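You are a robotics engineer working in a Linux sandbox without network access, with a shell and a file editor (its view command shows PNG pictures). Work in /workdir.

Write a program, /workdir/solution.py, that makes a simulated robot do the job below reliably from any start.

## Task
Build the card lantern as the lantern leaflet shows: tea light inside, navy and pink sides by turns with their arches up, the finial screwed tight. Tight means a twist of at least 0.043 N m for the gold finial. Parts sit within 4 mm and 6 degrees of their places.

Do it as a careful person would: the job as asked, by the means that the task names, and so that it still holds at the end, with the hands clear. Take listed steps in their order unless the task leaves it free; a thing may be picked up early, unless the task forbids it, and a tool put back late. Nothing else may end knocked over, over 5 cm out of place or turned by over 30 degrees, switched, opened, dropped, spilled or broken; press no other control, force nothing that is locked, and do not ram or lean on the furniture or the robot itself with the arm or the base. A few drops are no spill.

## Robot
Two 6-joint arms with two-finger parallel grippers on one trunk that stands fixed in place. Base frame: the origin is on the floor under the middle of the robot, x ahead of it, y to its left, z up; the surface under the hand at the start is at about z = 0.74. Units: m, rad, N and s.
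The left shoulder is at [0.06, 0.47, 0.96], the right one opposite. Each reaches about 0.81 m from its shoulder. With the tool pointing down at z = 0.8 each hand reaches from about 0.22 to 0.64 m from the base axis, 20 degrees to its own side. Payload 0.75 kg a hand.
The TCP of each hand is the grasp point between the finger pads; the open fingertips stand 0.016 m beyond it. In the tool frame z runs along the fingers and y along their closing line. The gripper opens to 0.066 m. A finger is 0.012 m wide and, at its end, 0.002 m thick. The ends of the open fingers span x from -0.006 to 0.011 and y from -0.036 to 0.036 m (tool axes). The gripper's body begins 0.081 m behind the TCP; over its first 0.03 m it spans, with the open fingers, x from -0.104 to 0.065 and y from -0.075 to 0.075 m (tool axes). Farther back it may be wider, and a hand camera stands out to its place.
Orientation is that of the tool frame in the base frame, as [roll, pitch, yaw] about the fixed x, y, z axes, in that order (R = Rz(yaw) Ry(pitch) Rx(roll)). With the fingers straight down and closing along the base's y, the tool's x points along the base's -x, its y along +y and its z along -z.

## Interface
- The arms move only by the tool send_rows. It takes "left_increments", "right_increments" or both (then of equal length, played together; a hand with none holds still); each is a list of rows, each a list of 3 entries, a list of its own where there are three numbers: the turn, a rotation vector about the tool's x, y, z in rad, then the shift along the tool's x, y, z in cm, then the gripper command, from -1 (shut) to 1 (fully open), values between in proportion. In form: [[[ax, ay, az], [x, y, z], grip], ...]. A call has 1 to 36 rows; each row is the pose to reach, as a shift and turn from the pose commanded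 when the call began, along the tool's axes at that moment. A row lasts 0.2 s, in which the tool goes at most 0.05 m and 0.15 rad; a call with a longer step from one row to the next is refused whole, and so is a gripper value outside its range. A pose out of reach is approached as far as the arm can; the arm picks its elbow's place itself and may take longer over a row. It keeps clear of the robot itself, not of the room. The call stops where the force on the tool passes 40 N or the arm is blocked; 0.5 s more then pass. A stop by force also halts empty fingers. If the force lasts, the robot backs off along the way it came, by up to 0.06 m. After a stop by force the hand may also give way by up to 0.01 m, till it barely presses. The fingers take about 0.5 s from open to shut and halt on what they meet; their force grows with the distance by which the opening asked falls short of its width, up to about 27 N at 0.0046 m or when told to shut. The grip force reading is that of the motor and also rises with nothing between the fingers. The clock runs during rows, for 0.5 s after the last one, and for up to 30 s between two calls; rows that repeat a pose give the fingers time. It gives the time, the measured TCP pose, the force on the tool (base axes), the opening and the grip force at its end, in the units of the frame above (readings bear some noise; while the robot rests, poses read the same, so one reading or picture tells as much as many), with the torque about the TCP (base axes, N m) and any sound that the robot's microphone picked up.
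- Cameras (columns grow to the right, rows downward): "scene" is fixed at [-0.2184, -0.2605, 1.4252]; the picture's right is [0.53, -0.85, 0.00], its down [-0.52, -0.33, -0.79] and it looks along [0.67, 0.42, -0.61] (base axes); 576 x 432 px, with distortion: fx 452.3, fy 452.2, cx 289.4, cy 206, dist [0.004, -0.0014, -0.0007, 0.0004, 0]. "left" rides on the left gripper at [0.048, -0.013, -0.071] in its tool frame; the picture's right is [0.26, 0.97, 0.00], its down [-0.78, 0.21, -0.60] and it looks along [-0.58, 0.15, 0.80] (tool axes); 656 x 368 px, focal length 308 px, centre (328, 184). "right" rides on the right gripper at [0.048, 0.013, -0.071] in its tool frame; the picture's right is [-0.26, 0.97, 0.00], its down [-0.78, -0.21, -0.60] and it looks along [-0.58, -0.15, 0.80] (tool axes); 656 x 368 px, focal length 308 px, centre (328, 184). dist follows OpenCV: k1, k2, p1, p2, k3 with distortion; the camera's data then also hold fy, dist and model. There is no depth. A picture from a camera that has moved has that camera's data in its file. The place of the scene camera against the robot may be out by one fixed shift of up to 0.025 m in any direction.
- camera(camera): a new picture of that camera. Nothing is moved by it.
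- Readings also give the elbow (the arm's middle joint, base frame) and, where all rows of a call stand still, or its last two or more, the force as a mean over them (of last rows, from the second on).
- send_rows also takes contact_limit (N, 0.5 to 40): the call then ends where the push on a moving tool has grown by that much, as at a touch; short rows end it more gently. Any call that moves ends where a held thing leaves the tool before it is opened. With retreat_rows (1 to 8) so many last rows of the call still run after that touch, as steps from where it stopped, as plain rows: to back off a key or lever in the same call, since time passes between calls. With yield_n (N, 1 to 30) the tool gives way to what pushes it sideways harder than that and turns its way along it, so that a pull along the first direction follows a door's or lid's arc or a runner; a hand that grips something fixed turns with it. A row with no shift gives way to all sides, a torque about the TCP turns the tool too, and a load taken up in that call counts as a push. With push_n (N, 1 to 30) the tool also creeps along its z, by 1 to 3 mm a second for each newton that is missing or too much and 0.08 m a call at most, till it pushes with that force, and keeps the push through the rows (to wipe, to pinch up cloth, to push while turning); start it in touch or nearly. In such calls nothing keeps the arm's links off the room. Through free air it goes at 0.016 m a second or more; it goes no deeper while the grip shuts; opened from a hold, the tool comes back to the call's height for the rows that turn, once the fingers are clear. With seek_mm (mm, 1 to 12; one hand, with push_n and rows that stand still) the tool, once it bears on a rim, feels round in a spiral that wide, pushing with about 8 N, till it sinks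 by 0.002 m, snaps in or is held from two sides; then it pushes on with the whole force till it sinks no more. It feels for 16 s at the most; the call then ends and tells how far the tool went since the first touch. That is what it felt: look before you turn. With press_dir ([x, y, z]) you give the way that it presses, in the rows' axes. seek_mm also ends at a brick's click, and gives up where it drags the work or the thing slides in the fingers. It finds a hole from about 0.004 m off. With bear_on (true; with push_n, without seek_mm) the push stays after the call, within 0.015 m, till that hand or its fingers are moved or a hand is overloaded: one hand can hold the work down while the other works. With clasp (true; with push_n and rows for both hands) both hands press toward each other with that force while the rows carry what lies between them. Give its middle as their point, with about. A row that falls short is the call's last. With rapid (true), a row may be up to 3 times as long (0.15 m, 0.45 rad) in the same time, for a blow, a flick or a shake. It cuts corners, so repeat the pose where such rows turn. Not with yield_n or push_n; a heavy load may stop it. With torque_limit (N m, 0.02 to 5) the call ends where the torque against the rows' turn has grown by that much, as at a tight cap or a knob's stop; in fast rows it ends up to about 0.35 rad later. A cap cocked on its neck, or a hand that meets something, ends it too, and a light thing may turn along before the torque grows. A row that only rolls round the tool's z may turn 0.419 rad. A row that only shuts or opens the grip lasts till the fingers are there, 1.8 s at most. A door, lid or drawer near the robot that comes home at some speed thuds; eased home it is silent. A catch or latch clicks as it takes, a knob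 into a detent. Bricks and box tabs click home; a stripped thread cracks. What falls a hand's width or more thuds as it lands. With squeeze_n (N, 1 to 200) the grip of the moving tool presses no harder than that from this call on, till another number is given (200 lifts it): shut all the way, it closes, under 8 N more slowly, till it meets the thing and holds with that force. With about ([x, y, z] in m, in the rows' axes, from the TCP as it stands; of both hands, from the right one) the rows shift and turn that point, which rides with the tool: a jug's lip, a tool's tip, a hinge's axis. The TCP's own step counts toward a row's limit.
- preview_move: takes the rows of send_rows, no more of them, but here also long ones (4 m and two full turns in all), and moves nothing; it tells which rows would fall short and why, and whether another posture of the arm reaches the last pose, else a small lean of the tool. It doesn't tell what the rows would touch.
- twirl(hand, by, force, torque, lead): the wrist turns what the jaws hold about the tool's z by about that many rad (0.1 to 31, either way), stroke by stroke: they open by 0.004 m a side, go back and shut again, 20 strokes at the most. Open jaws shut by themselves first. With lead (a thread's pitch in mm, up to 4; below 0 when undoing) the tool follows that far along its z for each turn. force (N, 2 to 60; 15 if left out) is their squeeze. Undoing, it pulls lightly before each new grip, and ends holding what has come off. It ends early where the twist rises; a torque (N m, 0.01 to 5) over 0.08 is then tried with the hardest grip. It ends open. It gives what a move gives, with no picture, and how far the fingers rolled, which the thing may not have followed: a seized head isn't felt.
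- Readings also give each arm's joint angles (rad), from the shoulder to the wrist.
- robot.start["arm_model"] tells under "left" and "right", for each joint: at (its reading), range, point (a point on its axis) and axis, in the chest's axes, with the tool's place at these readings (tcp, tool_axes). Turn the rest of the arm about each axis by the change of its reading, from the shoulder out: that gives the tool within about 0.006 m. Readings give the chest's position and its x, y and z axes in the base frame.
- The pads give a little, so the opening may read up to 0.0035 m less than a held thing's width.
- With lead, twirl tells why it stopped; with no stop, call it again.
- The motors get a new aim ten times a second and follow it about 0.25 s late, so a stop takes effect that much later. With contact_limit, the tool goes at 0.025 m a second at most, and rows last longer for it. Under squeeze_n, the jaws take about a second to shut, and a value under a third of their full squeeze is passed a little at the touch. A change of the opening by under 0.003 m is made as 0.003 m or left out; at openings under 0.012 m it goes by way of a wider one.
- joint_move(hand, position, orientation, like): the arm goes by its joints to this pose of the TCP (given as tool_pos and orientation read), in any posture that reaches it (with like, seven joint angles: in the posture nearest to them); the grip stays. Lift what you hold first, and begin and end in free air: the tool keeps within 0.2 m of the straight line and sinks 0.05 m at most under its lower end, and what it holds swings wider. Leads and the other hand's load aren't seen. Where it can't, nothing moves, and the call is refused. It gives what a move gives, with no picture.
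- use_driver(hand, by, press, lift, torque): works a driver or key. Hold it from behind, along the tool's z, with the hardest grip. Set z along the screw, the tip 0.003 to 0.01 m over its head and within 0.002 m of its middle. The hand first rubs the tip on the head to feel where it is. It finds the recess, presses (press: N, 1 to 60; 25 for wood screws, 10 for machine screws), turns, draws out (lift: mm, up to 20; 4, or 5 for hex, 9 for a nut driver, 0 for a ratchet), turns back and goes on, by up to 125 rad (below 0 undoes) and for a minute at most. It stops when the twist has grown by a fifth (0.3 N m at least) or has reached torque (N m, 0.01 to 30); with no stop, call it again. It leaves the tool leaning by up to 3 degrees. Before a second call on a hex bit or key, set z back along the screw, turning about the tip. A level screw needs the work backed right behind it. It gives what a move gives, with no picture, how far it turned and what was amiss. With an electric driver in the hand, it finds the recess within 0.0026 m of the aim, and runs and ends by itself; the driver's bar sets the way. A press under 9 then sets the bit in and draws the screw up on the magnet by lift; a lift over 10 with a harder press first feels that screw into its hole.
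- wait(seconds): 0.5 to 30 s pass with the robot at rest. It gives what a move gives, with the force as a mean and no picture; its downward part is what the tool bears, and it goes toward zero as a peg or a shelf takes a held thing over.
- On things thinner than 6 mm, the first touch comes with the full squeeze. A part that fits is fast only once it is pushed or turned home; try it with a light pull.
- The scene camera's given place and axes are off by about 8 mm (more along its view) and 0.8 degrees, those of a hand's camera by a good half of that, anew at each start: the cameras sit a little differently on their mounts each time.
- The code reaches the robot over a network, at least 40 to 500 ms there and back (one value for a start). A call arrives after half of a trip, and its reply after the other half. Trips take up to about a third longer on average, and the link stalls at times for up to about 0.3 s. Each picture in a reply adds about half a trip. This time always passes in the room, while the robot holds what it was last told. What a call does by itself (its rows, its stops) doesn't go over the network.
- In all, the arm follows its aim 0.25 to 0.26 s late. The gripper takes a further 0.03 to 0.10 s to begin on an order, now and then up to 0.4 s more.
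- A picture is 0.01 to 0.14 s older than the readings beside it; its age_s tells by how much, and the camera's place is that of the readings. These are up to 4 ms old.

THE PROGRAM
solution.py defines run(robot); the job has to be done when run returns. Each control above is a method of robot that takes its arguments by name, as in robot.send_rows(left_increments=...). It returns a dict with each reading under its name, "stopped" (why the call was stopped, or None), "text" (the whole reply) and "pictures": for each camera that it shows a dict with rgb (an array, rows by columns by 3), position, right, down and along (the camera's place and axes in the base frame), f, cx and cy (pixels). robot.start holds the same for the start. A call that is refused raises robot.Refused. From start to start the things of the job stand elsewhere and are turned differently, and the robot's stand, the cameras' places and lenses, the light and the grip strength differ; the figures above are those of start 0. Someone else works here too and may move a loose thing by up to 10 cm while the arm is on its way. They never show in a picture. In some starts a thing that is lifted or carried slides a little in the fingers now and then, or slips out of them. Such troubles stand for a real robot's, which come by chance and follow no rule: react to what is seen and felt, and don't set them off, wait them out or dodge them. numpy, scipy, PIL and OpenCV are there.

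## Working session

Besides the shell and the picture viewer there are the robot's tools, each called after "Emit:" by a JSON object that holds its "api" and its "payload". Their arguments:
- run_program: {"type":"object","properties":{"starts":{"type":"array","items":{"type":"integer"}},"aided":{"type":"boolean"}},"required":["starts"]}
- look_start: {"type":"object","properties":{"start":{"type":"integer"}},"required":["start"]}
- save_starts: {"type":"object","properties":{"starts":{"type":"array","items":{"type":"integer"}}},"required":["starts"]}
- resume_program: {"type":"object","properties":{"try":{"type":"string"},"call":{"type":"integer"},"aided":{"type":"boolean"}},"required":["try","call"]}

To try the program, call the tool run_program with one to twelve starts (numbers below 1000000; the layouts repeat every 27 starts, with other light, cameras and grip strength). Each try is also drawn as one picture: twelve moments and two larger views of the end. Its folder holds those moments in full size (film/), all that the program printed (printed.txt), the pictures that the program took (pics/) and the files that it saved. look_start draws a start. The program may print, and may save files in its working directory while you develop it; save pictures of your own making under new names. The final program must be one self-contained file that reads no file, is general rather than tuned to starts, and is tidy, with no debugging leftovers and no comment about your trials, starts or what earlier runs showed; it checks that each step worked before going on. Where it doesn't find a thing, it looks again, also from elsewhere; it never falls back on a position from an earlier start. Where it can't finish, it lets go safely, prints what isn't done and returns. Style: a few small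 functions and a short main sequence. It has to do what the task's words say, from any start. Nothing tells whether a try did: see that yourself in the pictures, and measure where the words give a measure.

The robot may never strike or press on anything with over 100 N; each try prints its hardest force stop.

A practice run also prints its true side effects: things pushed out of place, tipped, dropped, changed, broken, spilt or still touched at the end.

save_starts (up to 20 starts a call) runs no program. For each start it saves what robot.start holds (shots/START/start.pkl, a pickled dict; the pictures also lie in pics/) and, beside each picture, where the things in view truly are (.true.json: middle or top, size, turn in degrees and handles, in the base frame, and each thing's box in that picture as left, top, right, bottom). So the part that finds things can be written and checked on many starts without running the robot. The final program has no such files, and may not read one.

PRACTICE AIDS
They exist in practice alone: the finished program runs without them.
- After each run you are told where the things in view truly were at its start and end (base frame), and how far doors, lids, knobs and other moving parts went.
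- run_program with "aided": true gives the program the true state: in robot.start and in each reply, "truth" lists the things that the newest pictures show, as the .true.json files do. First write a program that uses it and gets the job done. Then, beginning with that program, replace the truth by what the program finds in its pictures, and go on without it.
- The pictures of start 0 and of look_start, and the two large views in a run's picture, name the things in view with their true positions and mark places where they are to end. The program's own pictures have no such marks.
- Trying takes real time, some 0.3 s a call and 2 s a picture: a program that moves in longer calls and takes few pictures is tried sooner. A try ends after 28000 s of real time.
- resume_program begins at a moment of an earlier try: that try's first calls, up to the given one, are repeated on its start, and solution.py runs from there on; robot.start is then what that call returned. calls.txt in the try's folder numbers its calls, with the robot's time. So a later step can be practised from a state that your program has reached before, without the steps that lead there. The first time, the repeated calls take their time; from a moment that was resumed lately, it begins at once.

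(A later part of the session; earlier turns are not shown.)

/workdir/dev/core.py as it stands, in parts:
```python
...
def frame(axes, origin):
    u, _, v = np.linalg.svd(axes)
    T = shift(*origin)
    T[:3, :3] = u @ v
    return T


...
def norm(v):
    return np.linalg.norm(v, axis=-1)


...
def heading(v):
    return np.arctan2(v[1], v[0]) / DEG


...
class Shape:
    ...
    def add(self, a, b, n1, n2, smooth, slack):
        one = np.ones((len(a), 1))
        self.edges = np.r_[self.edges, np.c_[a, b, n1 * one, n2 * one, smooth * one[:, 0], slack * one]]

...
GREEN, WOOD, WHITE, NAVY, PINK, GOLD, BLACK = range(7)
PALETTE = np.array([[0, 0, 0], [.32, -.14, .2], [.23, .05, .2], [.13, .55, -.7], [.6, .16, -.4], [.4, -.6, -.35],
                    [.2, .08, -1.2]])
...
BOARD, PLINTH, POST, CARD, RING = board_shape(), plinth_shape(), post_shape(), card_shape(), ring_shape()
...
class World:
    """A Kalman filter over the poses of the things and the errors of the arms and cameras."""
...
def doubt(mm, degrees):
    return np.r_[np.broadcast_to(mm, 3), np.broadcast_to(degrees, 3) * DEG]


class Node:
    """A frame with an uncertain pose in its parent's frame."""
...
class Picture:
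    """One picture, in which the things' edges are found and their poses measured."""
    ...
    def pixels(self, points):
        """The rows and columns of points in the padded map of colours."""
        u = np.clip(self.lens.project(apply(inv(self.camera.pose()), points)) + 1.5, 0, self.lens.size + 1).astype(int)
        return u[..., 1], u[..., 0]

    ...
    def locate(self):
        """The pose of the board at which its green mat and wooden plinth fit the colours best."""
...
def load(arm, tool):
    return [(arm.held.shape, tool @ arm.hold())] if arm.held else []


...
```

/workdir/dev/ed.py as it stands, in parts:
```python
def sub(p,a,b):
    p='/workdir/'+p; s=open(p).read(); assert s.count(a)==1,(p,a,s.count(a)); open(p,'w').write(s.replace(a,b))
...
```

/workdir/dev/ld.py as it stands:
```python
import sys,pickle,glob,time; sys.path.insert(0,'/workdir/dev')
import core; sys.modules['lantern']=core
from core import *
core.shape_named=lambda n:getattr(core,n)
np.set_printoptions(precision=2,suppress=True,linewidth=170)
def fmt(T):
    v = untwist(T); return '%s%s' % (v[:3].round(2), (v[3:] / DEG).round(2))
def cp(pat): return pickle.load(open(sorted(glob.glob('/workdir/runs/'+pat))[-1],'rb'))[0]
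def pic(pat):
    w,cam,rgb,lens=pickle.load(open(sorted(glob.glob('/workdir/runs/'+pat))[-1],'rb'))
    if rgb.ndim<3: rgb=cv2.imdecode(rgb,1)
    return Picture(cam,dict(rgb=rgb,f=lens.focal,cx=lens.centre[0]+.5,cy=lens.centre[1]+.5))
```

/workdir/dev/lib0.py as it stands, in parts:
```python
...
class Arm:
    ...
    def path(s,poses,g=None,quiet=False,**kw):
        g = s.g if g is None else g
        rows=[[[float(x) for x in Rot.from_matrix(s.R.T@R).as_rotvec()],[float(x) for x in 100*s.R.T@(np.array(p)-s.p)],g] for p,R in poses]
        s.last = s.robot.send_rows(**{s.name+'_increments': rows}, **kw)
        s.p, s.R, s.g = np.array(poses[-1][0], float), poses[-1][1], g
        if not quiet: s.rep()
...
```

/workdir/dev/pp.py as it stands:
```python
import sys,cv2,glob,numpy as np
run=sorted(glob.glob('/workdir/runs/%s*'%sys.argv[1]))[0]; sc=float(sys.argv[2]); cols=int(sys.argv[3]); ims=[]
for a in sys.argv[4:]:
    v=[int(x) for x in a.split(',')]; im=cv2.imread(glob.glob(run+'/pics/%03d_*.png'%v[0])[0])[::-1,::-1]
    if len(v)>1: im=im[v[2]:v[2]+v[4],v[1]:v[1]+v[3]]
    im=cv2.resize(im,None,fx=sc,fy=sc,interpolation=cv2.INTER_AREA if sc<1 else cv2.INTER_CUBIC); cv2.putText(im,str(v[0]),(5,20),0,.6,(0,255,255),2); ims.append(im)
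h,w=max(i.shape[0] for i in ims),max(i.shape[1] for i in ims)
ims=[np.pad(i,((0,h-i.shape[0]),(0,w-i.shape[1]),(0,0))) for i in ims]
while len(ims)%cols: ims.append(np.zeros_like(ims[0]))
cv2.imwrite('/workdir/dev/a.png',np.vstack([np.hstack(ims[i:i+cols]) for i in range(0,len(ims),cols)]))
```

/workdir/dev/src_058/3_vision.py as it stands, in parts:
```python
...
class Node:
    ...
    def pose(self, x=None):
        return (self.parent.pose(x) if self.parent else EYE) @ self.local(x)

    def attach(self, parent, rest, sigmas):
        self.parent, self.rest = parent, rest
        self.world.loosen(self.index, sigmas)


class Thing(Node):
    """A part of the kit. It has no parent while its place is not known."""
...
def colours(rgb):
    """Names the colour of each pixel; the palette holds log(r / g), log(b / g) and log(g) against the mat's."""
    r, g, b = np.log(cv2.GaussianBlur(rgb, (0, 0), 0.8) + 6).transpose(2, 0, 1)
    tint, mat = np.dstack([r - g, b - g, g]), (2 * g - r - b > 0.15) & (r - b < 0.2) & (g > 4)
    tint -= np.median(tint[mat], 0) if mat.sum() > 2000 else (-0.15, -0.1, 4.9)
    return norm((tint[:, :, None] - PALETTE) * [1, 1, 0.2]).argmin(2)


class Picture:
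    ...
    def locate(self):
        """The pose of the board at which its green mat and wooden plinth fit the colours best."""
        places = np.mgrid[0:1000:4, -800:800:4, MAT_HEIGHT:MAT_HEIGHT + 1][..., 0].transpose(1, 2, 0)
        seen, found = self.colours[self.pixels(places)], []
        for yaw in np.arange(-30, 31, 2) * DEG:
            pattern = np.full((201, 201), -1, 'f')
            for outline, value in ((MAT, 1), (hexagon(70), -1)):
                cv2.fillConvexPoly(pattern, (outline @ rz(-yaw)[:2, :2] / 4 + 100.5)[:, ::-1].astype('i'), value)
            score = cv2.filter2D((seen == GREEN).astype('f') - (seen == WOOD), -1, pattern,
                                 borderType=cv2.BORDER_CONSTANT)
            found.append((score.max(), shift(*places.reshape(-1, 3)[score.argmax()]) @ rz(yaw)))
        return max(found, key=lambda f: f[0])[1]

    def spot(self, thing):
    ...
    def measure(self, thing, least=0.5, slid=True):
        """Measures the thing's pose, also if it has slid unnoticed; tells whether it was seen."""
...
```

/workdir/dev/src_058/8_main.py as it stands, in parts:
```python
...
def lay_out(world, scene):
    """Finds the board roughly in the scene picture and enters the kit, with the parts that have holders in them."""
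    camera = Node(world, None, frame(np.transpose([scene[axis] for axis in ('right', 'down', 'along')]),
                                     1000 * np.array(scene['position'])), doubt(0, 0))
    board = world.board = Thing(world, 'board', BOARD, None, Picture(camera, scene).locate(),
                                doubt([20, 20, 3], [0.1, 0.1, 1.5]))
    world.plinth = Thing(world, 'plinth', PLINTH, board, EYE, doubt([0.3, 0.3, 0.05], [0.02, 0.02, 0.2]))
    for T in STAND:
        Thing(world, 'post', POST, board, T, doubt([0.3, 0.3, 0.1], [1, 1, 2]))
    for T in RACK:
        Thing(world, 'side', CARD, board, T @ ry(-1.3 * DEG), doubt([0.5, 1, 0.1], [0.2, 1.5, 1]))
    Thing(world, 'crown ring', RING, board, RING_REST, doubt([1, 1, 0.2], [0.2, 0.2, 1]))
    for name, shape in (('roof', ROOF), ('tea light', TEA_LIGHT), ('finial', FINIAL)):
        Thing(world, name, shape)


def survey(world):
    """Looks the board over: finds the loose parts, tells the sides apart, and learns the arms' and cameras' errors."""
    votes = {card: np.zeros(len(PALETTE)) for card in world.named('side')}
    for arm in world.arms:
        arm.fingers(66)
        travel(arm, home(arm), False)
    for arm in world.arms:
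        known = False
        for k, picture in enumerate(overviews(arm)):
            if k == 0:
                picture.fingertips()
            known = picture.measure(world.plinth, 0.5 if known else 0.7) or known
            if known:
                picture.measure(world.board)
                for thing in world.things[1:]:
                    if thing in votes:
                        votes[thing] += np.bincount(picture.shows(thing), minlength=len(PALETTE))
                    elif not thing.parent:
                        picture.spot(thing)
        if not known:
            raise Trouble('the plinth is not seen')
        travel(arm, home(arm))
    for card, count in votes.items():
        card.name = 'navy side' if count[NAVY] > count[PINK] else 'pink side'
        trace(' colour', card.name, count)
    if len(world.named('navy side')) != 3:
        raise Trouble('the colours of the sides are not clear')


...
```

Emit:
{"api": "run_program", "payload": {"starts": [324,325,326,333,337,341,342,343,345,346,349,372]}}

```text
start 324: the program ran to its end; ended at 1174 s after 563 calls; force stops 0; side effects: none; picture: runs/058_start324/film.png
truly, at the start (base frame, m): grooved post middle [0.518, 0.171, 0.81], turned -60.0 degrees; grooved post middle [0.518, 0.223, 0.81], turned -60.0 degrees; grooved post middle [0.518, 0.275, 0.81], turned -60.0 degrees; grooved post middle [0.576, 0.171, 0.81], turned -60.0 degrees; grooved post middle [0.576, 0.223, 0.81], turned -60.0 degrees; grooved post middle [0.576, 0.275, 0.81], turned -60.0 degrees; navy star side middle [0.514, -0.12, 0.8], turned -90.0 degrees; pink flower side middle [0.514, -0.196, 0.8], turned -90.0 degrees; navy star side middle [0.514, -0.272, 0.8], turned -90.0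 degrees; pink flower side middle [0.58, -0.12, 0.8], turned -90.0 degrees; navy star side middle [0.58, -0.196, 0.8], turned -90.0 degrees; pink flower side middle [0.58, -0.272, 0.8], turned -90.0 degrees; battery tea light middle [0.365, 0.052, 0.768], turned -90.0 degrees; crown ring middle [0.385, 0.215, 0.762], turned -90.0 degrees; lantern roof middle [0.347, -0.183, 0.78], turned 177.0 degrees; gold finial middle [0.394, -0.042, 0.761], turned 132.0 degrees
truly, at the end (base frame, m): grooved post middle [0.553, 0.034, 0.815], turned -100.0 degrees; grooved post middle [0.497, -0.036, 0.815], turned -99.0 degrees; grooved post middle [0.514, 0.066, 0.815], turned -160.0 degrees; grooved post middle [0.464, 0.048, 0.815], turned -100.0 degrees; grooved post middle [0.455, -0.004, 0.815], turned -40.0 degrees; navy star side middle [0.46, 0.021, 0.818], turned -99.0 degrees; pink flower side middle [0.488, 0.056, 0.818], turned -159.0 degrees; pink flower side middle [0.476, -0.022, 0.818], turned -39.0 degrees; navy star side middle [0.533, 0.049, 0.818], turned -39.0 degrees; crown ring middle [0.504, 0.014, 0.871], turned 141.0 degrees; lantern roof middle [0.504, 0.014, 0.899], turned 78.0 degrees; gold finial middle [0.504, 0.013, 0.932], turned 157.0 degrees
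The lantern is built.

start 325: the program ran to its end; ended at 1202 s after 524 calls; force stops 0; side effects: none; picture: runs/058_start325/film.png
truly, at the start (base frame, m): grooved post middle [0.518, 0.121, 0.81], turned -60.0 degrees; grooved post middle [0.518, 0.173, 0.81], turned -60.0 degrees; grooved post middle [0.518, 0.225, 0.81], turned -60.0 degrees; grooved post middle [0.576, 0.121, 0.81], turned -60.0 degrees; grooved post middle [0.576, 0.173, 0.81], turned -60.0 degrees; grooved post middle [0.576, 0.225, 0.81], turned -60.0 degrees; navy star side middle [0.514, -0.17, 0.8], turned -90.0 degrees; pink flower side middle [0.514, -0.246, 0.8], turned -90.0 degrees; navy star side middle [0.514, -0.322, 0.8], turned -90.0 degrees; pink flower side middle [0.58, -0.17, 0.8], turned -90.0 degrees; navy star side middle [0.58, -0.246, 0.8], turned -90.0 degrees; pink flower side middle [0.58, -0.322, 0.8], turned -90.0 degrees; battery tea light middle [0.365, 0.002, 0.768], turned -90.0 degrees; crown ring middle [0.385, 0.165, 0.762], turned -90.0 degrees; lantern roof middle [0.366, -0.254, 0.78], turned -112.0 degrees; gold finial middle [0.37, -0.064, 0.761], turned -109.0 degrees
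truly, at the end (base frame, m): grooved post middle [0.458, -0.06, 0.814], turned -151.0 degrees; grooved post middle [0.548, -0.01, 0.814], turned -91.0 degrees; grooved post middle [0.501, -0.087, 0.814], turned -91.0 degrees; grooved post middle [0.456, -0.01, 0.814], turned 29.0 degrees; grooved post middle [0.502, 0.016, 0.814], turned -31.0 degrees; grooved post middle [0.546, -0.062, 0.814], turned -31.0 degrees; navy star side middle [0.457, -0.035, 0.818], turned -91.0 degrees; pink flower side middle [0.48, 0.003, 0.818], turned -152.0 degrees; navy star side middle [0.524, -0.075, 0.818], turned -151.0 degrees; pink flower side middle [0.479, -0.075, 0.818], turned 149.0 degrees; navy star side middle [0.526, 0.002, 0.818], turned -31.0 degrees; pink flower side middle [0.547, -0.037, 0.818], turned -90.0 degrees; crown ring middle [0.438, 0.177, 0.767], turned -64.0 degrees; lantern roof middle [0.366, -0.254, 0.78], turned -112.0 degrees; gold finial middle [0.37, -0.064, 0.761], turned -109.0 degrees; lantern plinth middle [0.502, -0.036, 0.759], turned -91.0 degrees
Once more, since the left arm stopped: stopped in row 9 (left hand): the held thing left the tool; the commanded pose is now the measured one.
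Once more, since the crown ring is nowhere to be seen.
Once more, since the crown ring is nowhere to be seen.
Once more, since the crown ring is nowhere to be seen.
Once more, since the crown ring is nowhere to be seen.
Once more, since the crown ring is nowhere to be seen.
Once more, since the crown ring is nowhere to be seen.
Once more, since the crown ring is nowhere to be seen.
Stopped, since the crown ring could not be set. Not done: crown ring, roof, finial.

start 326: the program ran to its end; ended at 1132 s after 584 calls; force stops 0; side effects: none; picture: runs/058_start326/film.png
truly, at the start (base frame, m): grooved post middle [0.518, 0.171, 0.81], turned -60.0 degrees; grooved post middle [0.518, 0.223, 0.81], turned -60.0 degrees; grooved post middle [0.518, 0.275, 0.81], turned -60.0 degrees; grooved post middle [0.576, 0.171, 0.81], turned -60.0 degrees; grooved post middle [0.576, 0.223, 0.81], turned -60.0 degrees; grooved post middle [0.576, 0.275, 0.81], turned -60.0 degrees; navy star side middle [0.514, -0.12, 0.8], turned -90.0 degrees; pink flower side middle [0.514, -0.196, 0.8], turned -90.0 degrees; navy star side middle [0.514, -0.272, 0.8], turned -90.0 degrees; pink flower side middle [0.58, -0.12, 0.8], turned -90.0 degrees; navy star side middle [0.58, -0.196, 0.8], turned -90.0 degrees; pink flower side middle [0.58, -0.272, 0.8], turned -90.0 degrees; battery tea light middle [0.391, 0.067, 0.768], turned 13.0 degrees; crown ring middle [0.385, 0.215, 0.762], turned -90.0 degrees; lantern roof middle [0.319, -0.245, 0.78], turned 58.0 degrees; gold finial middle [0.415, -0.04, 0.761], turned 77.0 degrees
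truly, at the end (base frame, m): grooved post middle [0.549, -0.014, 0.814], turned -158.0 degrees; grooved post middle [0.46, -0.003, 0.814], turned -158.0 degrees; grooved post middle [0.5, -0.033, 0.814], turned -98.0 degrees; grooved post middle [0.514, 0.069, 0.814], turned -157.0 degrees; grooved post middle [0.465, 0.05, 0.814], turned -97.0 degrees; grooved post middle [0.554, 0.039, 0.814], turned -97.0 degrees; navy star side middle [0.462, 0.023, 0.818], turned -98.0 degrees; pink flower side middle [0.489, 0.059, 0.818], turned -158.0 degrees; navy star side middle [0.524, -0.025, 0.818], turned -158.0 degrees; pink flower side middle [0.479, -0.019, 0.818], turned -38.0 degrees; navy star side middle [0.534, 0.053, 0.818], turned -38.0 degrees; crown ring middle [0.506, 0.017, 0.871], turned 143.0 degrees; lantern roof middle [0.506, 0.017, 0.899], turned 80.0 degrees; gold finial middle [0.506, 0.017, 0.932], turned 65.0 degrees; lantern project board middle [0.457, 0.01, 0.754], turned -90.0 degrees
The lantern is built.

start 333: the program ran to its end; ended at 1211 s after 564 calls; force stops 0; side effects: none; picture: runs/058_start333/film.png
truly, at the start (base frame, m): grooved post middle [0.518, 0.221, 0.81], turned -60.0 degrees; grooved post middle [0.518, 0.273, 0.81], turned -60.0 degrees; grooved post middle [0.518, 0.325, 0.81], turned -60.0 degrees; grooved post middle [0.576, 0.221, 0.81], turned -60.0 degrees; grooved post middle [0.576, 0.273, 0.81], turned -60.0 degrees; grooved post middle [0.576, 0.325, 0.81], turned -60.0 degrees; navy star side middle [0.514, -0.07, 0.8], turned -90.0 degrees; pink flower side middle [0.514, -0.146, 0.8], turned -90.0 degrees; navy star side middle [0.514, -0.222, 0.8], turned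 -90.0 degrees; pink flower side middle [0.58, -0.07, 0.8], turned -90.0 degrees; navy star side middle [0.58, -0.146, 0.8], turned -90.0 degrees; pink flower side middle [0.58, -0.222, 0.8], turned -90.0 degrees; battery tea light middle [0.395, 0.1, 0.768], turned -53.0 degrees; crown ring middle [0.385, 0.265, 0.762], turned -90.0 degrees; lantern roof middle [0.385, -0.145, 0.78], turned -90.0 degrees; gold finial middle [0.389, 0.042, 0.761], turned 35.0 degrees
truly, at the end (base frame, m): grooved post middle [0.498, 0.018, 0.814], turned -101.0 degrees; grooved post middle [0.556, 0.087, 0.814], turned -101.0 degrees; grooved post middle [0.517, 0.12, 0.814], turned -161.0 degrees; grooved post middle [0.467, 0.103, 0.814], turned -101.0 degrees; grooved post middle [0.457, 0.051, 0.814], turned -41.0 degrees; navy star side middle [0.462, 0.077, 0.818], turned -101.0 degrees; navy star side middle [0.522, 0.026, 0.818], turned -161.0 degrees; pink flower side middle [0.477, 0.034, 0.818], turned -41.0 degrees; navy star side middle [0.536, 0.103, 0.818], turned -41.0 degrees; pink flower side middle [0.492, 0.111, 0.818], turned -161.0 degrees; crown ring middle [0.507, 0.068, 0.871], turned 139.0 degrees; lantern roof middle [0.507, 0.068, 0.899], turned -103.0 degrees; gold finial middle [0.507, 0.068, 0.932], turned 64.0 degrees; lantern project board middle [0.457, 0.06, 0.754], turned -90.0 degrees; lantern plinth middle [0.507, 0.068, 0.759], turned -100.0 degrees
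The lantern is built.

start 337: the program ran to its end; ended at 29 s after 8 calls; force stops 0; side effects: none; picture: runs/058_start337/film.png
truly, at the start (base frame, m): grooved post middle [0.518, 0.071, 0.81], turned -60.0 degrees; grooved post middle [0.518, 0.123, 0.81], turned -60.0 degrees; grooved post middle [0.518, 0.175, 0.81], turned -60.0 degrees; grooved post middle [0.576, 0.071, 0.81], turned -60.0 degrees; grooved post middle [0.576, 0.123, 0.81], turned -60.0 degrees; grooved post middle [0.576, 0.175, 0.81], turned -60.0 degrees; navy star side middle [0.514, -0.22, 0.8], turned -90.0 degrees; pink flower side middle [0.514, -0.296, 0.8], turned -90.0 degrees; navy star side middle [0.514, -0.372, 0.8], turned -90.0 degrees; pink flower side middle [0.58, -0.22, 0.8], turned -90.0 degrees; navy star side middle [0.58, -0.296, 0.8], turned -90.0 degrees; pink flower side middle [0.58, -0.372, 0.8], turned -90.0 degrees; battery tea light middle [0.365, -0.048, 0.768], turned -90.0 degrees; crown ring middle [0.385, 0.115, 0.762], turned -90.0 degrees; lantern roof middle [0.332, -0.297, 0.78], turned 145.0 degrees; gold finial middle [0.371, -0.154, 0.761], turned 8.0 degrees
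truly, at the end (base frame, m): grooved post middle [0.518, 0.071, 0.81], turned -60.0 degrees; grooved post middle [0.518, 0.123, 0.81], turned -60.0 degrees; grooved post middle [0.518, 0.175, 0.81], turned -60.0 degrees; grooved post middle [0.576, 0.071, 0.81], turned -60.0 degrees; grooved post middle [0.576, 0.123, 0.81], turned -60.0 degrees; grooved post middle [0.576, 0.175, 0.81], turned -60.0 degrees; navy star side middle [0.514, -0.22, 0.8], turned -90.0 degrees; pink flower side middle [0.514, -0.296, 0.8], turned -90.0 degrees; navy star side middle [0.514, -0.372, 0.8], turned -90.0 degrees; pink flower side middle [0.58, -0.22, 0.8], turned -90.0 degrees; navy star side middle [0.58, -0.296, 0.8], turned -90.0 degrees; pink flower side middle [0.58, -0.372, 0.8], turned -90.0 degrees; battery tea light middle [0.365, -0.048, 0.768], turned -90.0 degrees; crown ring middle [0.385, 0.115, 0.762], turned -90.0 degrees; lantern roof middle [0.332, -0.297, 0.78], turned 145.0 degrees; gold finial middle [0.371, -0.154, 0.761], turned 8.0 degrees
Stopped, since the plinth is not seen. Not done: tea light, post, post, post, post, post, post, navy side, navy side, navy side, pink side, pink side, pink side, crown ring, roof, finial.

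start 341: the program ran to its end; ended at 1194 s after 535 calls; force stops 0; side effects: none; picture: runs/058_start341/film.png
truly, at the start (base frame, m): grooved post middle [0.518, 0.272, 0.81], turned -60.0 degrees; grooved post middle [0.518, 0.324, 0.81], turned -60.0 degrees; grooved post middle [0.518, 0.376, 0.81], turned -60.0 degrees; grooved post middle [0.576, 0.272, 0.81], turned -60.0 degrees; grooved post middle [0.576, 0.324, 0.81], turned -60.0 degrees; grooved post middle [0.576, 0.376, 0.81], turned -60.0 degrees; navy star side middle [0.514, -0.02, 0.8], turned -90.0 degrees; pink flower side middle [0.514, -0.096, 0.8], turned -90.0 degrees; navy star side middle [0.514, -0.172, 0.8], turned -90.0 degrees; pink flower side middle [0.58, -0.02, 0.8], turned -90.0 degrees; navy star side middle [0.58, -0.096, 0.8], turned -90.0 degrees; pink flower side middle [0.58, -0.172, 0.8], turned -90.0 degrees; battery tea light middle [0.365, 0.152, 0.768], turned -90.0 degrees; crown ring middle [0.385, 0.315, 0.762], turned -90.0 degrees; lantern roof middle [0.35, -0.138, 0.78], turned -163.0 degrees; gold finial middle [0.398, 0.057, 0.761], turned 21.0 degrees
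truly, at the end (base frame, m): grooved post middle [0.556, 0.14, 0.814], turned -94.0 degrees; grooved post middle [0.464, 0.093, 0.814], turned -154.0 degrees; grooved post middle [0.514, 0.168, 0.814], turned -154.0 degrees; grooved post middle [0.466, 0.146, 0.814], turned -94.0 degrees; navy star side middle [0.535, 0.153, 0.818], turned -34.0 degrees; pink flower side middle [0.49, 0.156, 0.818], turned -154.0 degrees; crown ring middle [0.509, 0.116, 0.871], turned 146.0 degrees; lantern roof middle [0.509, 0.116, 0.899], turned 143.0 degrees; gold finial middle [0.509, 0.116, 0.932], turned 53.0 degrees; lantern project board middle [0.457, 0.11, 0.754], turned -90.0 degrees; lantern plinth middle [0.509, 0.116, 0.759], turned -94.0 degrees
The lantern is built.

start 342: the program ran to its end; ended at 1449 s after 598 calls; force stops 0; side effects: none; picture: runs/058_start342/film.png
truly, at the start (base frame, m): grooved post middle [0.518, 0.172, 0.81], turned -60.0 degrees; grooved post middle [0.518, 0.224, 0.81], turned -60.0 degrees; grooved post middle [0.518, 0.276, 0.81], turned -60.0 degrees; grooved post middle [0.576, 0.172, 0.81], turned -60.0 degrees; grooved post middle [0.576, 0.224, 0.81], turned -60.0 degrees; grooved post middle [0.576, 0.276, 0.81], turned -60.0 degrees; navy star side middle [0.514, -0.12, 0.8], turned -90.0 degrees; pink flower side middle [0.514, -0.196, 0.8], turned -90.0 degrees; navy star side middle [0.514, -0.272, 0.8], turned -90.0 degrees; pink flower side middle [0.58, -0.12, 0.8], turned -90.0 degrees; navy star side middle [0.58, -0.196, 0.8], turned -90.0 degrees; pink flower side middle [0.58, -0.272, 0.8], turned -90.0 degrees; battery tea light middle [0.375, 0.03, 0.768], turned 154.0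 degrees; crown ring middle [0.385, 0.215, 0.762], turned -90.0 degrees; lantern roof middle [0.319, -0.223, 0.78], turned 113.0 degrees; gold finial middle [0.391, -0.067, 0.761], turned -72.0 degrees
truly, at the end (base frame, m): grooved post middle [0.545, -0.02, 0.814], turned -161.0 degrees; grooved post middle [0.553, 0.032, 0.814], turned -101.0 degrees; grooved post middle [0.495, -0.037, 0.814], turned -101.0 degrees; grooved post middle [0.514, 0.065, 0.814], turned -161.0 degrees; grooved post middle [0.464, 0.048, 0.814], turned -101.0 degrees; grooved post middle [0.454, -0.004, 0.814], turned -41.0 degrees; navy star side middle [0.459, 0.021, 0.818], turned -101.0 degrees; pink flower side middle [0.489, 0.056, 0.818], turned -161.0 degrees; navy star side middle [0.519, -0.03, 0.818], turned -161.0 degrees; pink flower side middle [0.474, -0.021, 0.818], turned -41.0 degrees; navy star side middle [0.533, 0.047, 0.818], turned -41.0 degrees; crown ring middle [0.504, 0.013, 0.871], turned -41.0 degrees; lantern roof middle [0.504, 0.013, 0.899], turned 137.0 degrees; gold finial middle [0.504, 0.013, 0.932], turned 17.0 degrees
The lantern is built.

start 343: the program ran to its end; ended at 759 s after 301 calls; force stops 0; side effects: none; picture: runs/058_start343/film.png
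truly, at the start (base frame, m): grooved post middle [0.518, 0.271, 0.81], turned -60.0 degrees; grooved post middle [0.518, 0.323, 0.81], turned -60.0 degrees; grooved post middle [0.518, 0.375, 0.81], turned -60.0 degrees; grooved post middle [0.576, 0.271, 0.81], turned -60.0 degrees; grooved post middle [0.576, 0.323, 0.81], turned -60.0 degrees; grooved post middle [0.576, 0.375, 0.81], turned -60.0 degrees; navy star side middle [0.514, -0.02, 0.8], turned -90.0 degrees; pink flower side middle [0.514, -0.096, 0.8], turned -90.0 degrees; navy star side middle [0.514, -0.172, 0.8], turned -90.0 degrees; pink flower side middle [0.58, -0.02, 0.8], turned -90.0 degrees; navy star side middle [0.58, -0.096, 0.8], turned -90.0 degrees; pink flower side middle [0.58, -0.172, 0.8], turned -90.0 degrees; battery tea light middle [0.382, 0.145, 0.768], turned -69.0 degrees; crown ring middle [0.385, 0.315, 0.762], turned -90.0 degrees; lantern roof middle [0.35, -0.1, 0.78], turned 57.0 degrees; gold finial middle [0.377, 0.081, 0.761], turned -99.0 degrees
truly, at the end (base frame, m): grooved post middle [0.556, 0.086, 0.815], turned -149.0 degrees; grooved post middle [0.509, 0.061, 0.814], turned -89.0 degrees; grooved post middle [0.553, 0.139, 0.814], turned -90.0 degrees; grooved post middle [0.465, 0.085, 0.815], turned -149.0 degrees; grooved post middle [0.509, 0.164, 0.814], turned -149.0 degrees; grooved post middle [0.462, 0.139, 0.815], turned -89.0 degrees; navy star side middle [0.462, 0.111, 0.818], turned -88.0 degrees; pink flower side middle [0.511, 0.121, 0.798], turned -105.0 degrees; navy star side middle [0.532, 0.073, 0.818], turned -150.0 degrees; pink flower side middle [0.579, -0.02, 0.8], turned -90.0 degrees; navy star side middle [0.53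, 0.151, 0.818], turned -29.0 degrees; pink flower side middle [0.579, -0.172, 0.8], turned -90.0 degrees; battery tea light middle [0.508, 0.111, 0.781], turned -110.0 degrees; crown ring middle [0.385, 0.315, 0.762], turned -90.0 degrees; lantern roof middle [0.35, -0.1, 0.78], turned 57.0 degrees; gold finial middle [0.377, 0.081, 0.761], turned -99.0 degrees
Once more, since the pink side is not between the fingers.
Once more, since there is no way to take the pink side.
Once more, since there is no way to take the pink side.
Once more, since there is no way to take the pink side.
Once more, since there is no way to take the pink side.
Once more, since there is no way to take the pink side.
Once more, since there is no way to take the pink side.
Once more, since there is no way to take the pink side.
Stopped, since the pink side could not be set. Not done: pink side, pink side, pink side, crown ring, roof, finial.

start 345: the program ran to its end; ended at 1411 s after 575 calls; force stops 0; side effects: none; picture: runs/058_start345/film.png
truly, at the start (base frame, m): grooved post middle [0.518, 0.272, 0.81], turned -60.0 degrees; grooved post middle [0.518, 0.324, 0.81], turned -60.0 degrees; grooved post middle [0.518, 0.376, 0.81], turned -60.0 degrees; grooved post middle [0.576, 0.272, 0.81], turned -60.0 degrees; grooved post middle [0.576, 0.324, 0.81], turned -60.0 degrees; grooved post middle [0.576, 0.376, 0.81], turned -60.0 degrees; navy star side middle [0.514, -0.02, 0.8], turned -90.0 degrees; pink flower side middle [0.514, -0.096, 0.8], turned -90.0 degrees; navy star side middle [0.514, -0.172, 0.8], turned -90.0 degrees; pink flower side middle [0.58, -0.02, 0.8], turned -90.0 degrees; navy star side middle [0.58, -0.096, 0.8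], turned -90.0 degrees; pink flower side middle [0.58, -0.172, 0.8], turned -90.0 degrees; battery tea light middle [0.399, 0.152, 0.768], turned -94.0 degrees; crown ring middle [0.385, 0.315, 0.762], turned -90.0 degrees; lantern roof middle [0.318, -0.136, 0.78], turned 104.0 degrees; gold finial middle [0.397, 0.056, 0.761], turned 157.0 degrees
truly, at the end (base frame, m): grooved post middle [0.498, 0.061, 0.814], turned -100.0 degrees; grooved post middle [0.465, 0.145, 0.814], turned -99.0 degrees; grooved post middle [0.456, 0.093, 0.814], turned -39.0 degrees; navy star side middle [0.461, 0.118, 0.818], turned -99.0 degrees; pink flower side middle [0.477, 0.076, 0.818], turned -39.0 degrees; lantern roof middle [0.506, 0.111, 0.899], turned 138.0 degrees; gold finial middle [0.506, 0.111, 0.932], turned 177.0 degrees; lantern project board middle [0.457, 0.11, 0.754], turned -90.0 degrees; lantern plinth middle [0.506, 0.111, 0.759], turned -99.0 degrees
The lantern is built.

start 346: the program ran to its end; ended at 1088 s after 547 calls; force stops 0; side effects: none; picture: runs/058_start346/film.png
truly, at the start (base frame, m): grooved post middle [0.518, 0.071, 0.81], turned -60.0 degrees; grooved post middle [0.518, 0.123, 0.81], turned -60.0 degrees; grooved post middle [0.518, 0.175, 0.81], turned -60.0 degrees; grooved post middle [0.576, 0.071, 0.81], turned -60.0 degrees; grooved post middle [0.576, 0.123, 0.81], turned -60.0 degrees; grooved post middle [0.576, 0.175, 0.81], turned -60.0 degrees; navy star side middle [0.514, -0.22, 0.8], turned -90.0 degrees; pink flower side middle [0.514, -0.296, 0.8], turned -90.0 degrees; navy star side middle [0.514, -0.372, 0.8], turned -90.0 degrees; pink flower side middle [0.58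, -0.22, 0.8], turned -90.0 degrees; navy star side middle [0.58, -0.296, 0.8], turned -90.0 degrees; pink flower side middle [0.58, -0.372, 0.8], turned -90.0 degrees; battery tea light middle [0.379, -0.043, 0.768], turned -78.0 degrees; crown ring middle [0.385, 0.115, 0.762], turned -90.0 degrees; lantern roof middle [0.339, -0.329, 0.78], turned -78.0 degrees; gold finial middle [0.376, -0.176, 0.761], turned 159.0 degrees
truly, at the end (base frame, m): grooved post middle [0.498, -0.14, 0.814], turned -98.0 degrees; grooved post middle [0.553, -0.068, 0.814], turned -98.0 degrees; grooved post middle [0.463, -0.057, 0.814], turned -98.0 degrees; grooved post middle [0.51, -0.037, 0.814], turned -37.0 degrees; grooved post middle [0.455, -0.109, 0.814], turned -38.0 degrees; navy star side middle [0.46, -0.084, 0.818], turned -97.0 degrees; pink flower side middle [0.477, -0.126, 0.818], turned 143.0 degrees; navy star side middle [0.532, -0.054, 0.818], turned -38.0 degrees; pink flower side middle [0.487, -0.048, 0.818], turned -157.0 degrees; crown ring middle [0.504, -0.09, 0.871], turned -97.0 degrees; lantern roof middle [0.504, -0.09, 0.899], turned -160.0 degrees; gold finial middle [0.504, -0.09, 0.932], turned 180.0 degrees; lantern plinth middle [0.504, -0.09, 0.759], turned -97.0 degrees; lantern project board middle [0.457, -0.09, 0.754], turned -90.0 degrees
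The lantern is built.

start 349: the program ran to its end; ended at 1327 s after 561 calls; force stops 0; side effects: none; picture: runs/058_start349/film.png
truly, at the start (base frame, m): grooved post middle [0.518, 0.272, 0.81], turned -60.0 degrees; grooved post middle [0.518, 0.324, 0.81], turned -60.0 degrees; grooved post middle [0.518, 0.376, 0.81], turned -60.0 degrees; grooved post middle [0.576, 0.272, 0.81], turned -60.0 degrees; grooved post middle [0.576, 0.324, 0.81], turned -60.0 degrees; grooved post middle [0.576, 0.376, 0.81], turned -60.0 degrees; navy star side middle [0.514, -0.02, 0.8], turned -90.0 degrees; pink flower side middle [0.514, -0.096, 0.8], turned -90.0 degrees; navy star side middle [0.514, -0.172, 0.8], turned -90.0 degrees; pink flower side middle [0.58, -0.02, 0.8], turned -90.0 degrees; navy star side middle [0.58, -0.096, 0.8], turned -90.0 degrees; pink flower side middle [0.58, -0.172, 0.8], turned -90.0 degrees; battery tea light middle [0.392, 0.168, 0.768], turned 34.0 degrees; crown ring middle [0.385, 0.315, 0.762], turned -90.0 degrees; lantern roof middle [0.386, -0.131, 0.78], turned 18.0 degrees; gold finial middle [0.409, 0.025, 0.761], turned 44.0 degrees
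truly, at the end (base frame, m): grooved post middle [0.549, 0.139, 0.814], turned -100.0 degrees; grooved post middle [0.453, 0.101, 0.814], turned -160.0 degrees; grooved post middle [0.51, 0.171, 0.814], turned -160.0 degrees; grooved post middle [0.46, 0.153, 0.814], turned -100.0 degrees; navy star side middle [0.456, 0.126, 0.818], turned -100.0 degrees; pink flower side middle [0.472, 0.084, 0.818], turned -40.0 degrees; navy star side middle [0.529, 0.154, 0.818], turned -40.0 degrees; pink flower side middle [0.484, 0.161, 0.818], turned -160.0 degrees; crown ring middle [0.5, 0.119, 0.871], turned -100.0 degrees; lantern roof middle [0.5, 0.119, 0.899], turned -42.0 degrees; gold finial middle [0.5, 0.119, 0.932], turned 61.0 degrees; lantern project board middle [0.457, 0.11, 0.754], turned -90.0 degrees; lantern plinth middle [0.5, 0.119, 0.759], turned -99.0 degrees
Once more, since the roof does not go home.
The lantern is built.

start 372: the program ran to its end; ended at 1197 s after 513 calls; force stops 0; side effects: none; picture: runs/058_start372/film.png
truly, at the start (base frame, m): grooved post middle [0.518, 0.271, 0.81], turned -60.0 degrees; grooved post middle [0.518, 0.323, 0.81], turned -60.0 degrees; grooved post middle [0.518, 0.375, 0.81], turned -60.0 degrees; grooved post middle [0.576, 0.271, 0.81], turned -60.0 degrees; grooved post middle [0.576, 0.323, 0.81], turned -60.0 degrees; grooved post middle [0.576, 0.375, 0.81], turned -60.0 degrees; navy star side middle [0.514, -0.02, 0.8], turned -90.0 degrees; pink flower side middle [0.514, -0.096, 0.8], turned -90.0 degrees; navy star side middle [0.514, -0.172, 0.8], turned -90.0 degrees; pink flower side middle [0.58, -0.02, 0.8], turned -90.0 degrees; navy star side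 middle [0.58, -0.096, 0.8], turned -90.0 degrees; pink flower side middle [0.58, -0.172, 0.8], turned -90.0 degrees; battery tea light middle [0.399, 0.152, 0.768], turned -94.0 degrees; crown ring middle [0.385, 0.315, 0.762], turned -90.0 degrees; lantern roof middle [0.318, -0.136, 0.78], turned 104.0 degrees; gold finial middle [0.397, 0.056, 0.761], turned 157.0 degrees
truly, at the end (base frame, m): grooved post middle [0.508, 0.164, 0.814], turned -154.0 degrees; grooved post middle [0.461, 0.142, 0.814], turned -94.0 degrees; grooved post middle [0.456, 0.089, 0.814], turned -34.0 degrees; navy star side middle [0.459, 0.115, 0.818], turned -94.0 degrees; pink flower side middle [0.479, 0.074, 0.818], turned -34.0 degrees; pink flower side middle [0.484, 0.152, 0.818], turned -154.0 degrees; crown ring middle [0.504, 0.112, 0.871], turned 146.0 degrees; lantern roof middle [0.504, 0.112, 0.899], turned 144.0 degrees; gold finial middle [0.504, 0.112, 0.932], turned -173.0 degrees; lantern project board middle [0.457, 0.11, 0.754], turned -90.0 degrees; lantern plinth middle [0.504, 0.112, 0.759], turned -93.0 degrees
The lantern is built.
```

```bash
cd /workdir; cat runs/058_start337/calls.txt | tr '\n' ';'; ls runs/058_start337/pics | grep png | tr '\n' ' '; python - <<'E'
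import cv2,glob,numpy as np
f=sorted(glob.glob('/workdir/runs/058_start337/pics/*.png'))
ims=[cv2.imread(x) for x in f if 'scene' in x or not x.split('/')[-1].startswith('000')]
ims=[cv2.resize(i,None,fx=300/i.shape[0],fy=300/i.shape[0],interpolation=cv2.INTER_AREA) for i in ims[:3]]
cv2.imwrite('/workdir/dev/a.png',np.hstack(ims))
E
```

```text
1 1.2 s joint_move;2 7.0 s send_rows;3 8.0 s joint_move;4 11.3 s send_rows;5 19.4 s send_rows;6 19.6 s camera;7 28.3 s send_rows;8 29.4 s send_rows;000_left.png 000_right.png 000_scene.png 008_left.png 
```

View /workdir/dev/a.png

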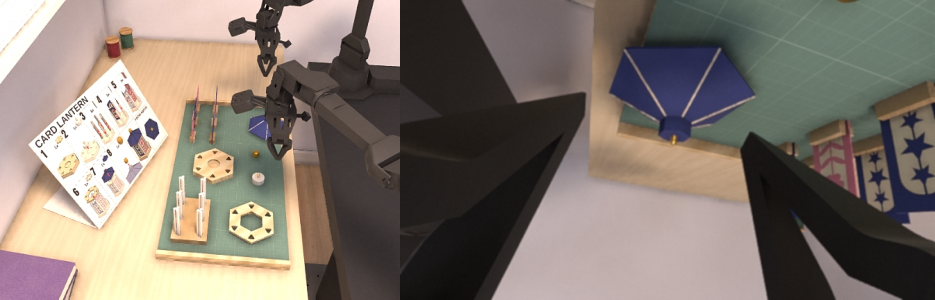

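Emit:
{"api": "save_starts", "payload": {"starts": [337]}}

```text
shots/337: start.pkl, pics/000_scene.true.json, pics/000_right.true.json, pics/000_left.true.json
```

```bash
cd /workdir; cat > dev/loc.py <<'E'
import sys; sys.path.insert(0,'/workdir/dev')
from ld import *
import json
Y0={**{k:10 for k in range(27)},1:-40,4:-40,6:-40,8:-40,9:60,13:-90,22:-90,17:110,19:110,21:110,25:110}
def scenes():
    seen=set()
    for f in sorted(glob.glob('/workdir/runs/0[45]*/pics/000_scene.png'))+sorted(glob.glob('/workdir/shots/*/pics/000_scene.png')):
        s=int(f.split('/')[3].split('start')[-1])
        if s in seen: continue
        seen.add(s); d=json.load(open(f[:-3]+'json')); d['rgb']=cv2.imread(f)[:,:,::-1]; yield s,d
def picture(d):
    w=World(); cam=Node(w,None,frame(np.transpose([d[a] for a in ('right','down','along')]),1000*np.array(d['position'])),doubt(0,0))
    return Picture(cam,d)
if __name__=='__main__':
    n=0
    for s,d in scenes():
        p=picture(d); T=p.locate(); e=T[:2,3]-[501,Y0[s%27]]; n+=1
        r, g, b = np.log(cv2.GaussianBlur(p.rgb, (0, 0), 0.8) + 6).transpose(2, 0, 1)
        mat=(2 * g - r - b > 0.15) & (r - b < 0.2) & (g > 4)
        u=p.pixels(np.mgrid[300:620:10,Y0[s%27]-300:Y0[s%27]+300:10,750:751].reshape(3,-1).T); u=(np.clip(u[0]-1,0,431),np.clip(u[1]-1,0,575))
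        v=(2*g-r-b)[u]
        if norm(e)>27 or abs(heading(T[:,0]))>2.5 or mat.sum()<5000: print(s,e,heading(T[:,0]).round(),mat.sum(),'green 75%% %.2f'%np.percentile(v,75),np.median(np.dstack([r-g,b-g,g])[u][v>np.percentile(v,60)],0))
    print(n)
E
python dev/loc.py
```

```text
7 [  3. -38.] 0.0 36355 green 75% 0.28 [-0.2  -0.09  4.91]
14 [ 27. -10.] 0.0 15533 green 75% 0.26 [-0.15 -0.12  4.91]
23 [-5. 30.] 0.0 24873 green 75% 0.26 [-0.15 -0.11  4.88]
104 [27. 10.] 0.0 18267 green 75% 0.27 [-0.15 -0.13  4.78]
106 [-33. -10.] 0.0 22820 green 75% 0.26 [-0.16 -0.11  4.82]
202 [-29. -30.] 0.0 22452 green 75% 0.26 [-0.17 -0.09  4.9 ]
203 [-21. -34.] 0.0 15729 green 75% 0.23 [-0.14 -0.11  4.74]
204 [27. 10.] 0.0 22316 green 75% 0.22 [-0.13 -0.09  4.85]
206 [ -9. -42.] 0.0 25860 green 75% 0.24 [-0.17 -0.08  4.83]
303 [ 23. -16.] 0.0 10842 green 75% 0.26 [-0.17 -0.09  4.93]
305 [27. -8.] 0.0 18729 green 75% 0.28 [-0.17 -0.11  4.81]
314 [-45.  -6.] 0.0 26698 green 75% 0.25 [-0.14 -0.12  4.83]
325 [-1. 28.] 0.0 34095 green 75% 0.23 [-0.14 -0.1   4.88]
337 [-145. -310.] -30.0 26827 green 75% 0.25 [-0.1  -0.15  5.01]
372 [ 15. -26.] 0.0 9356 green 75% 0.24 [-0.18 -0.06  4.75]
83
```

```bash
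cd /workdir; cat > /tmp/x.py <<'E'
import sys; sys.path.insert(0,'/workdir/dev')
from loc import *
C=np.array([[0,160,0],[120,180,220],[255,255,255],[120,0,0],[180,100,255],[0,215,255],[0,0,0]],'uint8')
ims=[C[picture(d).colours] for s,d in scenes() if s in (337,314,206)]
cv2.imwrite('/workdir/dev/a.png',cv2.resize(np.hstack(ims),None,fx=.6,fy=.6,interpolation=cv2.INTER_AREA))
E
python /tmp/x.py
```

```text
(no output)
```

View /workdir/dev/a.png

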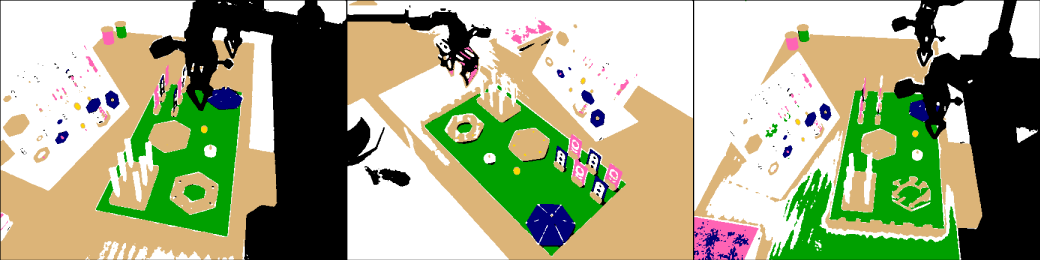

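```bash
cd /workdir; cat > /tmp/e.py <<'E'
import sys; sys.path.insert(0,'dev')
from ed import *
sub('src/3_vision.py','''    tint, mat = np.dstack([r - g, b - g, g]), (2 * g - r - b > 0.15) & (r - b < 0.2) & (g > 4)
    tint -= np.median(tint[mat], 0) if mat.sum() > 2000 else (-0.15, -0.1, 4.9)
    return norm((tint[:, :, None] - PALETTE) * [1, 1, 0.2]).argmin(2)
''','''    tint, glare = np.dstack([r - g, b - g, g]), g > np.log(235)
    mat = (2 * g - r - b > 0.15) & (r - b < 0.2) & (g > 4) & ~glare
    tint -= np.median(tint[mat], 0) if mat.sum() > 2000 else (-0.15, -0.1, 4.9)
    distances = norm((tint[:, :, None] - PALETTE) * [1, 1, 0.2])
    distances[glare, GREEN] = np.inf
    return distances.argmin(2)
''')
sub('src/3_vision.py','''        """The pose of the board at which its green mat and wooden plinth fit the colours best."""
''','''        """Puts the board roughly where its green mat and wooden plinth fit the colours best."""
''')
sub('src/3_vision.py','''        return max(found, key=lambda f: f[0])[1]
''','''        self.world.board.attach(None, max(found, key=lambda f: f[0])[1], doubt([20, 20, 3], [0.1, 0.1, 1.5]))
''')
sub('src/8_main.py','''    board = world.board = Thing(world, 'board', BOARD, None, Picture(camera, scene).locate(),
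                                doubt([20, 20, 3], [0.1, 0.1, 1.5]))
''','''    board = world.board = Thing(world, 'board', BOARD)
    Picture(camera, scene).locate()
''')
sub('src/8_main.py','''            if known:
                picture.measure(world.board)
''','''            if not known and arm is world.arms[0]:
                picture.locate()
                known = picture.measure(world.plinth, 0.7)
            if known:
                picture.measure(world.board)
''')
sub('dev/loc.py','''    return Picture(cam,d)''','''    w.board=Thing(w,'board',BOARD); return Picture(cam,d)''')
sub('dev/loc.py','''T=p.locate();''','''p.locate(); T=p.world.board.pose();''')
E
python /tmp/e.py; python mk.py; python dev/loc.py | awk '{print $1,$2,$3,$4,$5}' | tr '\n' ';'; cat > /tmp/x.py <<'E'
import sys; sys.path.insert(0,'/workdir/dev')
from loc import *
out=[]
for r in sorted(glob.glob('/workdir/runs/05[38]_*')):
    s=int(r.split('start')[-1]); f=[x for x in sorted(glob.glob(r+'/pics/*left.png'))][1]
    d=json.load(open(f[:-3]+'json')); d['rgb']=cv2.imread(f)[:,:,::-1]
    p=picture(d); p.locate(); T=p.world.board.pose(); out.append('%d:%d,%d,%d'%(s,*(T[:2,3]-[501,Y0[s%27]]),heading(T[:,0])))
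print(' '.join(out))
E
python /tmp/x.py; ls runs/058_start325/pics | grep png | awk -F_ '$1>335' | head -14 | tr '\n' ' '; grep -n "" runs/058_start325/calls.txt | sed -n 300,330p | cut -d: -f2 | awk '{printf "%s@%d%s ",$1,$2,substr($4,1,1)}'
```

```text
7 [ 3. -38.] 0.0;14 [ 27. -10.] 0.0;23 [-5. 30.] 0.0 24873;104 [27. 10.] 0.0 18267;106 [-33. -10.] 0.0 22820;202 [-29. -30.] 0.0 22452;203 [-21. -34.] 0.0 15729;204 [27. 10.] 0.0 22316;206 [ -9. -42.] 0.0;303 [ 23. -16.] 0.0;305 [27. -8.] 0.0 18729;314 [-45. -6.] 0.0 26698;325 [-1. 28.] 0.0 34095;372 [ 15. -26.] 0.0;83    ;300:23,6,-4 301:-5,-20,-6 302:-5,-6,0 303:-165,-360,-29 304:-9,-10,0 305:-109,-176,-29 306:-1,-16,2 307:15,-14,0 308:7,-18,4 309:3,10,0 310:11,-18,4 311:15,-2,0 324:-1,-6,0 325:15,-16,0 326:19,-6,0 333:3,-16,2 337:-233,-334,-29 341:-1,2,-2 342:3,6,0 343:-5,14,2 345:7,-10,-2 346:15,-26,-4 349:-17,-2,0 372:7,-6,-2
337_right.png 350_left.png 354_left.png 357_left.png 359_left.png 363_left.png 365_right.png 373_left.png 377_left.png 379_left.png 381_left.png 385_left.png 388_left.png 400_left.png 300@667s 301@674s 302@678s 303@678c 304@680s 305@682s 306@689s 307@689c 308@695s 309@695c 310@698s 311@698c 312@700s 313@701s 314@703s 315@703c 316@711s 317@711c 318@714s 319@715s 320@717s 321@718s 322@726s 323@731s 324@731c 325@733s 326@735s 327@742s 328@742c 329@747s 330@748c 
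```

```bash
cd /workdir; cat > /tmp/e.py <<'E'
import sys; sys.path.insert(0,'dev')
from ed import *
sub('src/8_main.py','''            if not known and arm is world.arms[0]:
                picture.locate()
                known = picture.measure(world.plinth, 0.7)
''','')
E
python /tmp/e.py; python mk.py; cat > dev/locstress.py <<'E'
import sys; sys.path.insert(0,'/workdir/dev')
from loc import *
from multiprocessing import Pool
cv2.setNumThreads(1)
def job(a):
    s,d=a; rng=np.random.default_rng(s); out=[]; rgb=d['rgb']
    for k in range(6):
        gain=np.exp(rng.uniform(-.25,.25))*np.exp(rng.uniform(-.05,.05,3))
        d['rgb']=np.clip(rgb*gain,0,255).astype('uint8')
        p=picture(d); p.locate(); T=p.world.board.pose(); e=T[:2,3]-[501,Y0[s%27]]
        out.append((s,gain.round(2),e.round(),round(heading(T[:,0]))))
    return out
if __name__=='__main__':
    R=[r for o in Pool(4).map(job,list(scenes())) for r in o]
    bad=[r for r in R if norm(r[2])>55 or abs(r[3])>4]; print(len(R),len(bad)); [print(*b) for b in bad[:12]]
E
time python dev/locstress.py; python dev/pp.py 058_start325 0.62 3 350 354 357 359 363 365
```

```text
498 8
13 [0.81 0.84 0.8 ] [ 371. -394.] 0
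13 [0.97 1.04 1.01] [495. 342.] -14
13 [0.91 0.93 0.89] [ 395. -606.] 28
12 [1.26 1.16 1.22] [ 99. -30.] -30
16 [0.86 0.88 0.88] [-121. -350.] -30
302 [1.25 1.15 1.25] [  95. -114.] -30
337 [0.77 0.81 0.82] [-145. -346.] -30
372 [0.81 0.88 0.82] [247. 394.] 30
real	1m12.699s
user	2m11.621s
sys	0m8.936s
```

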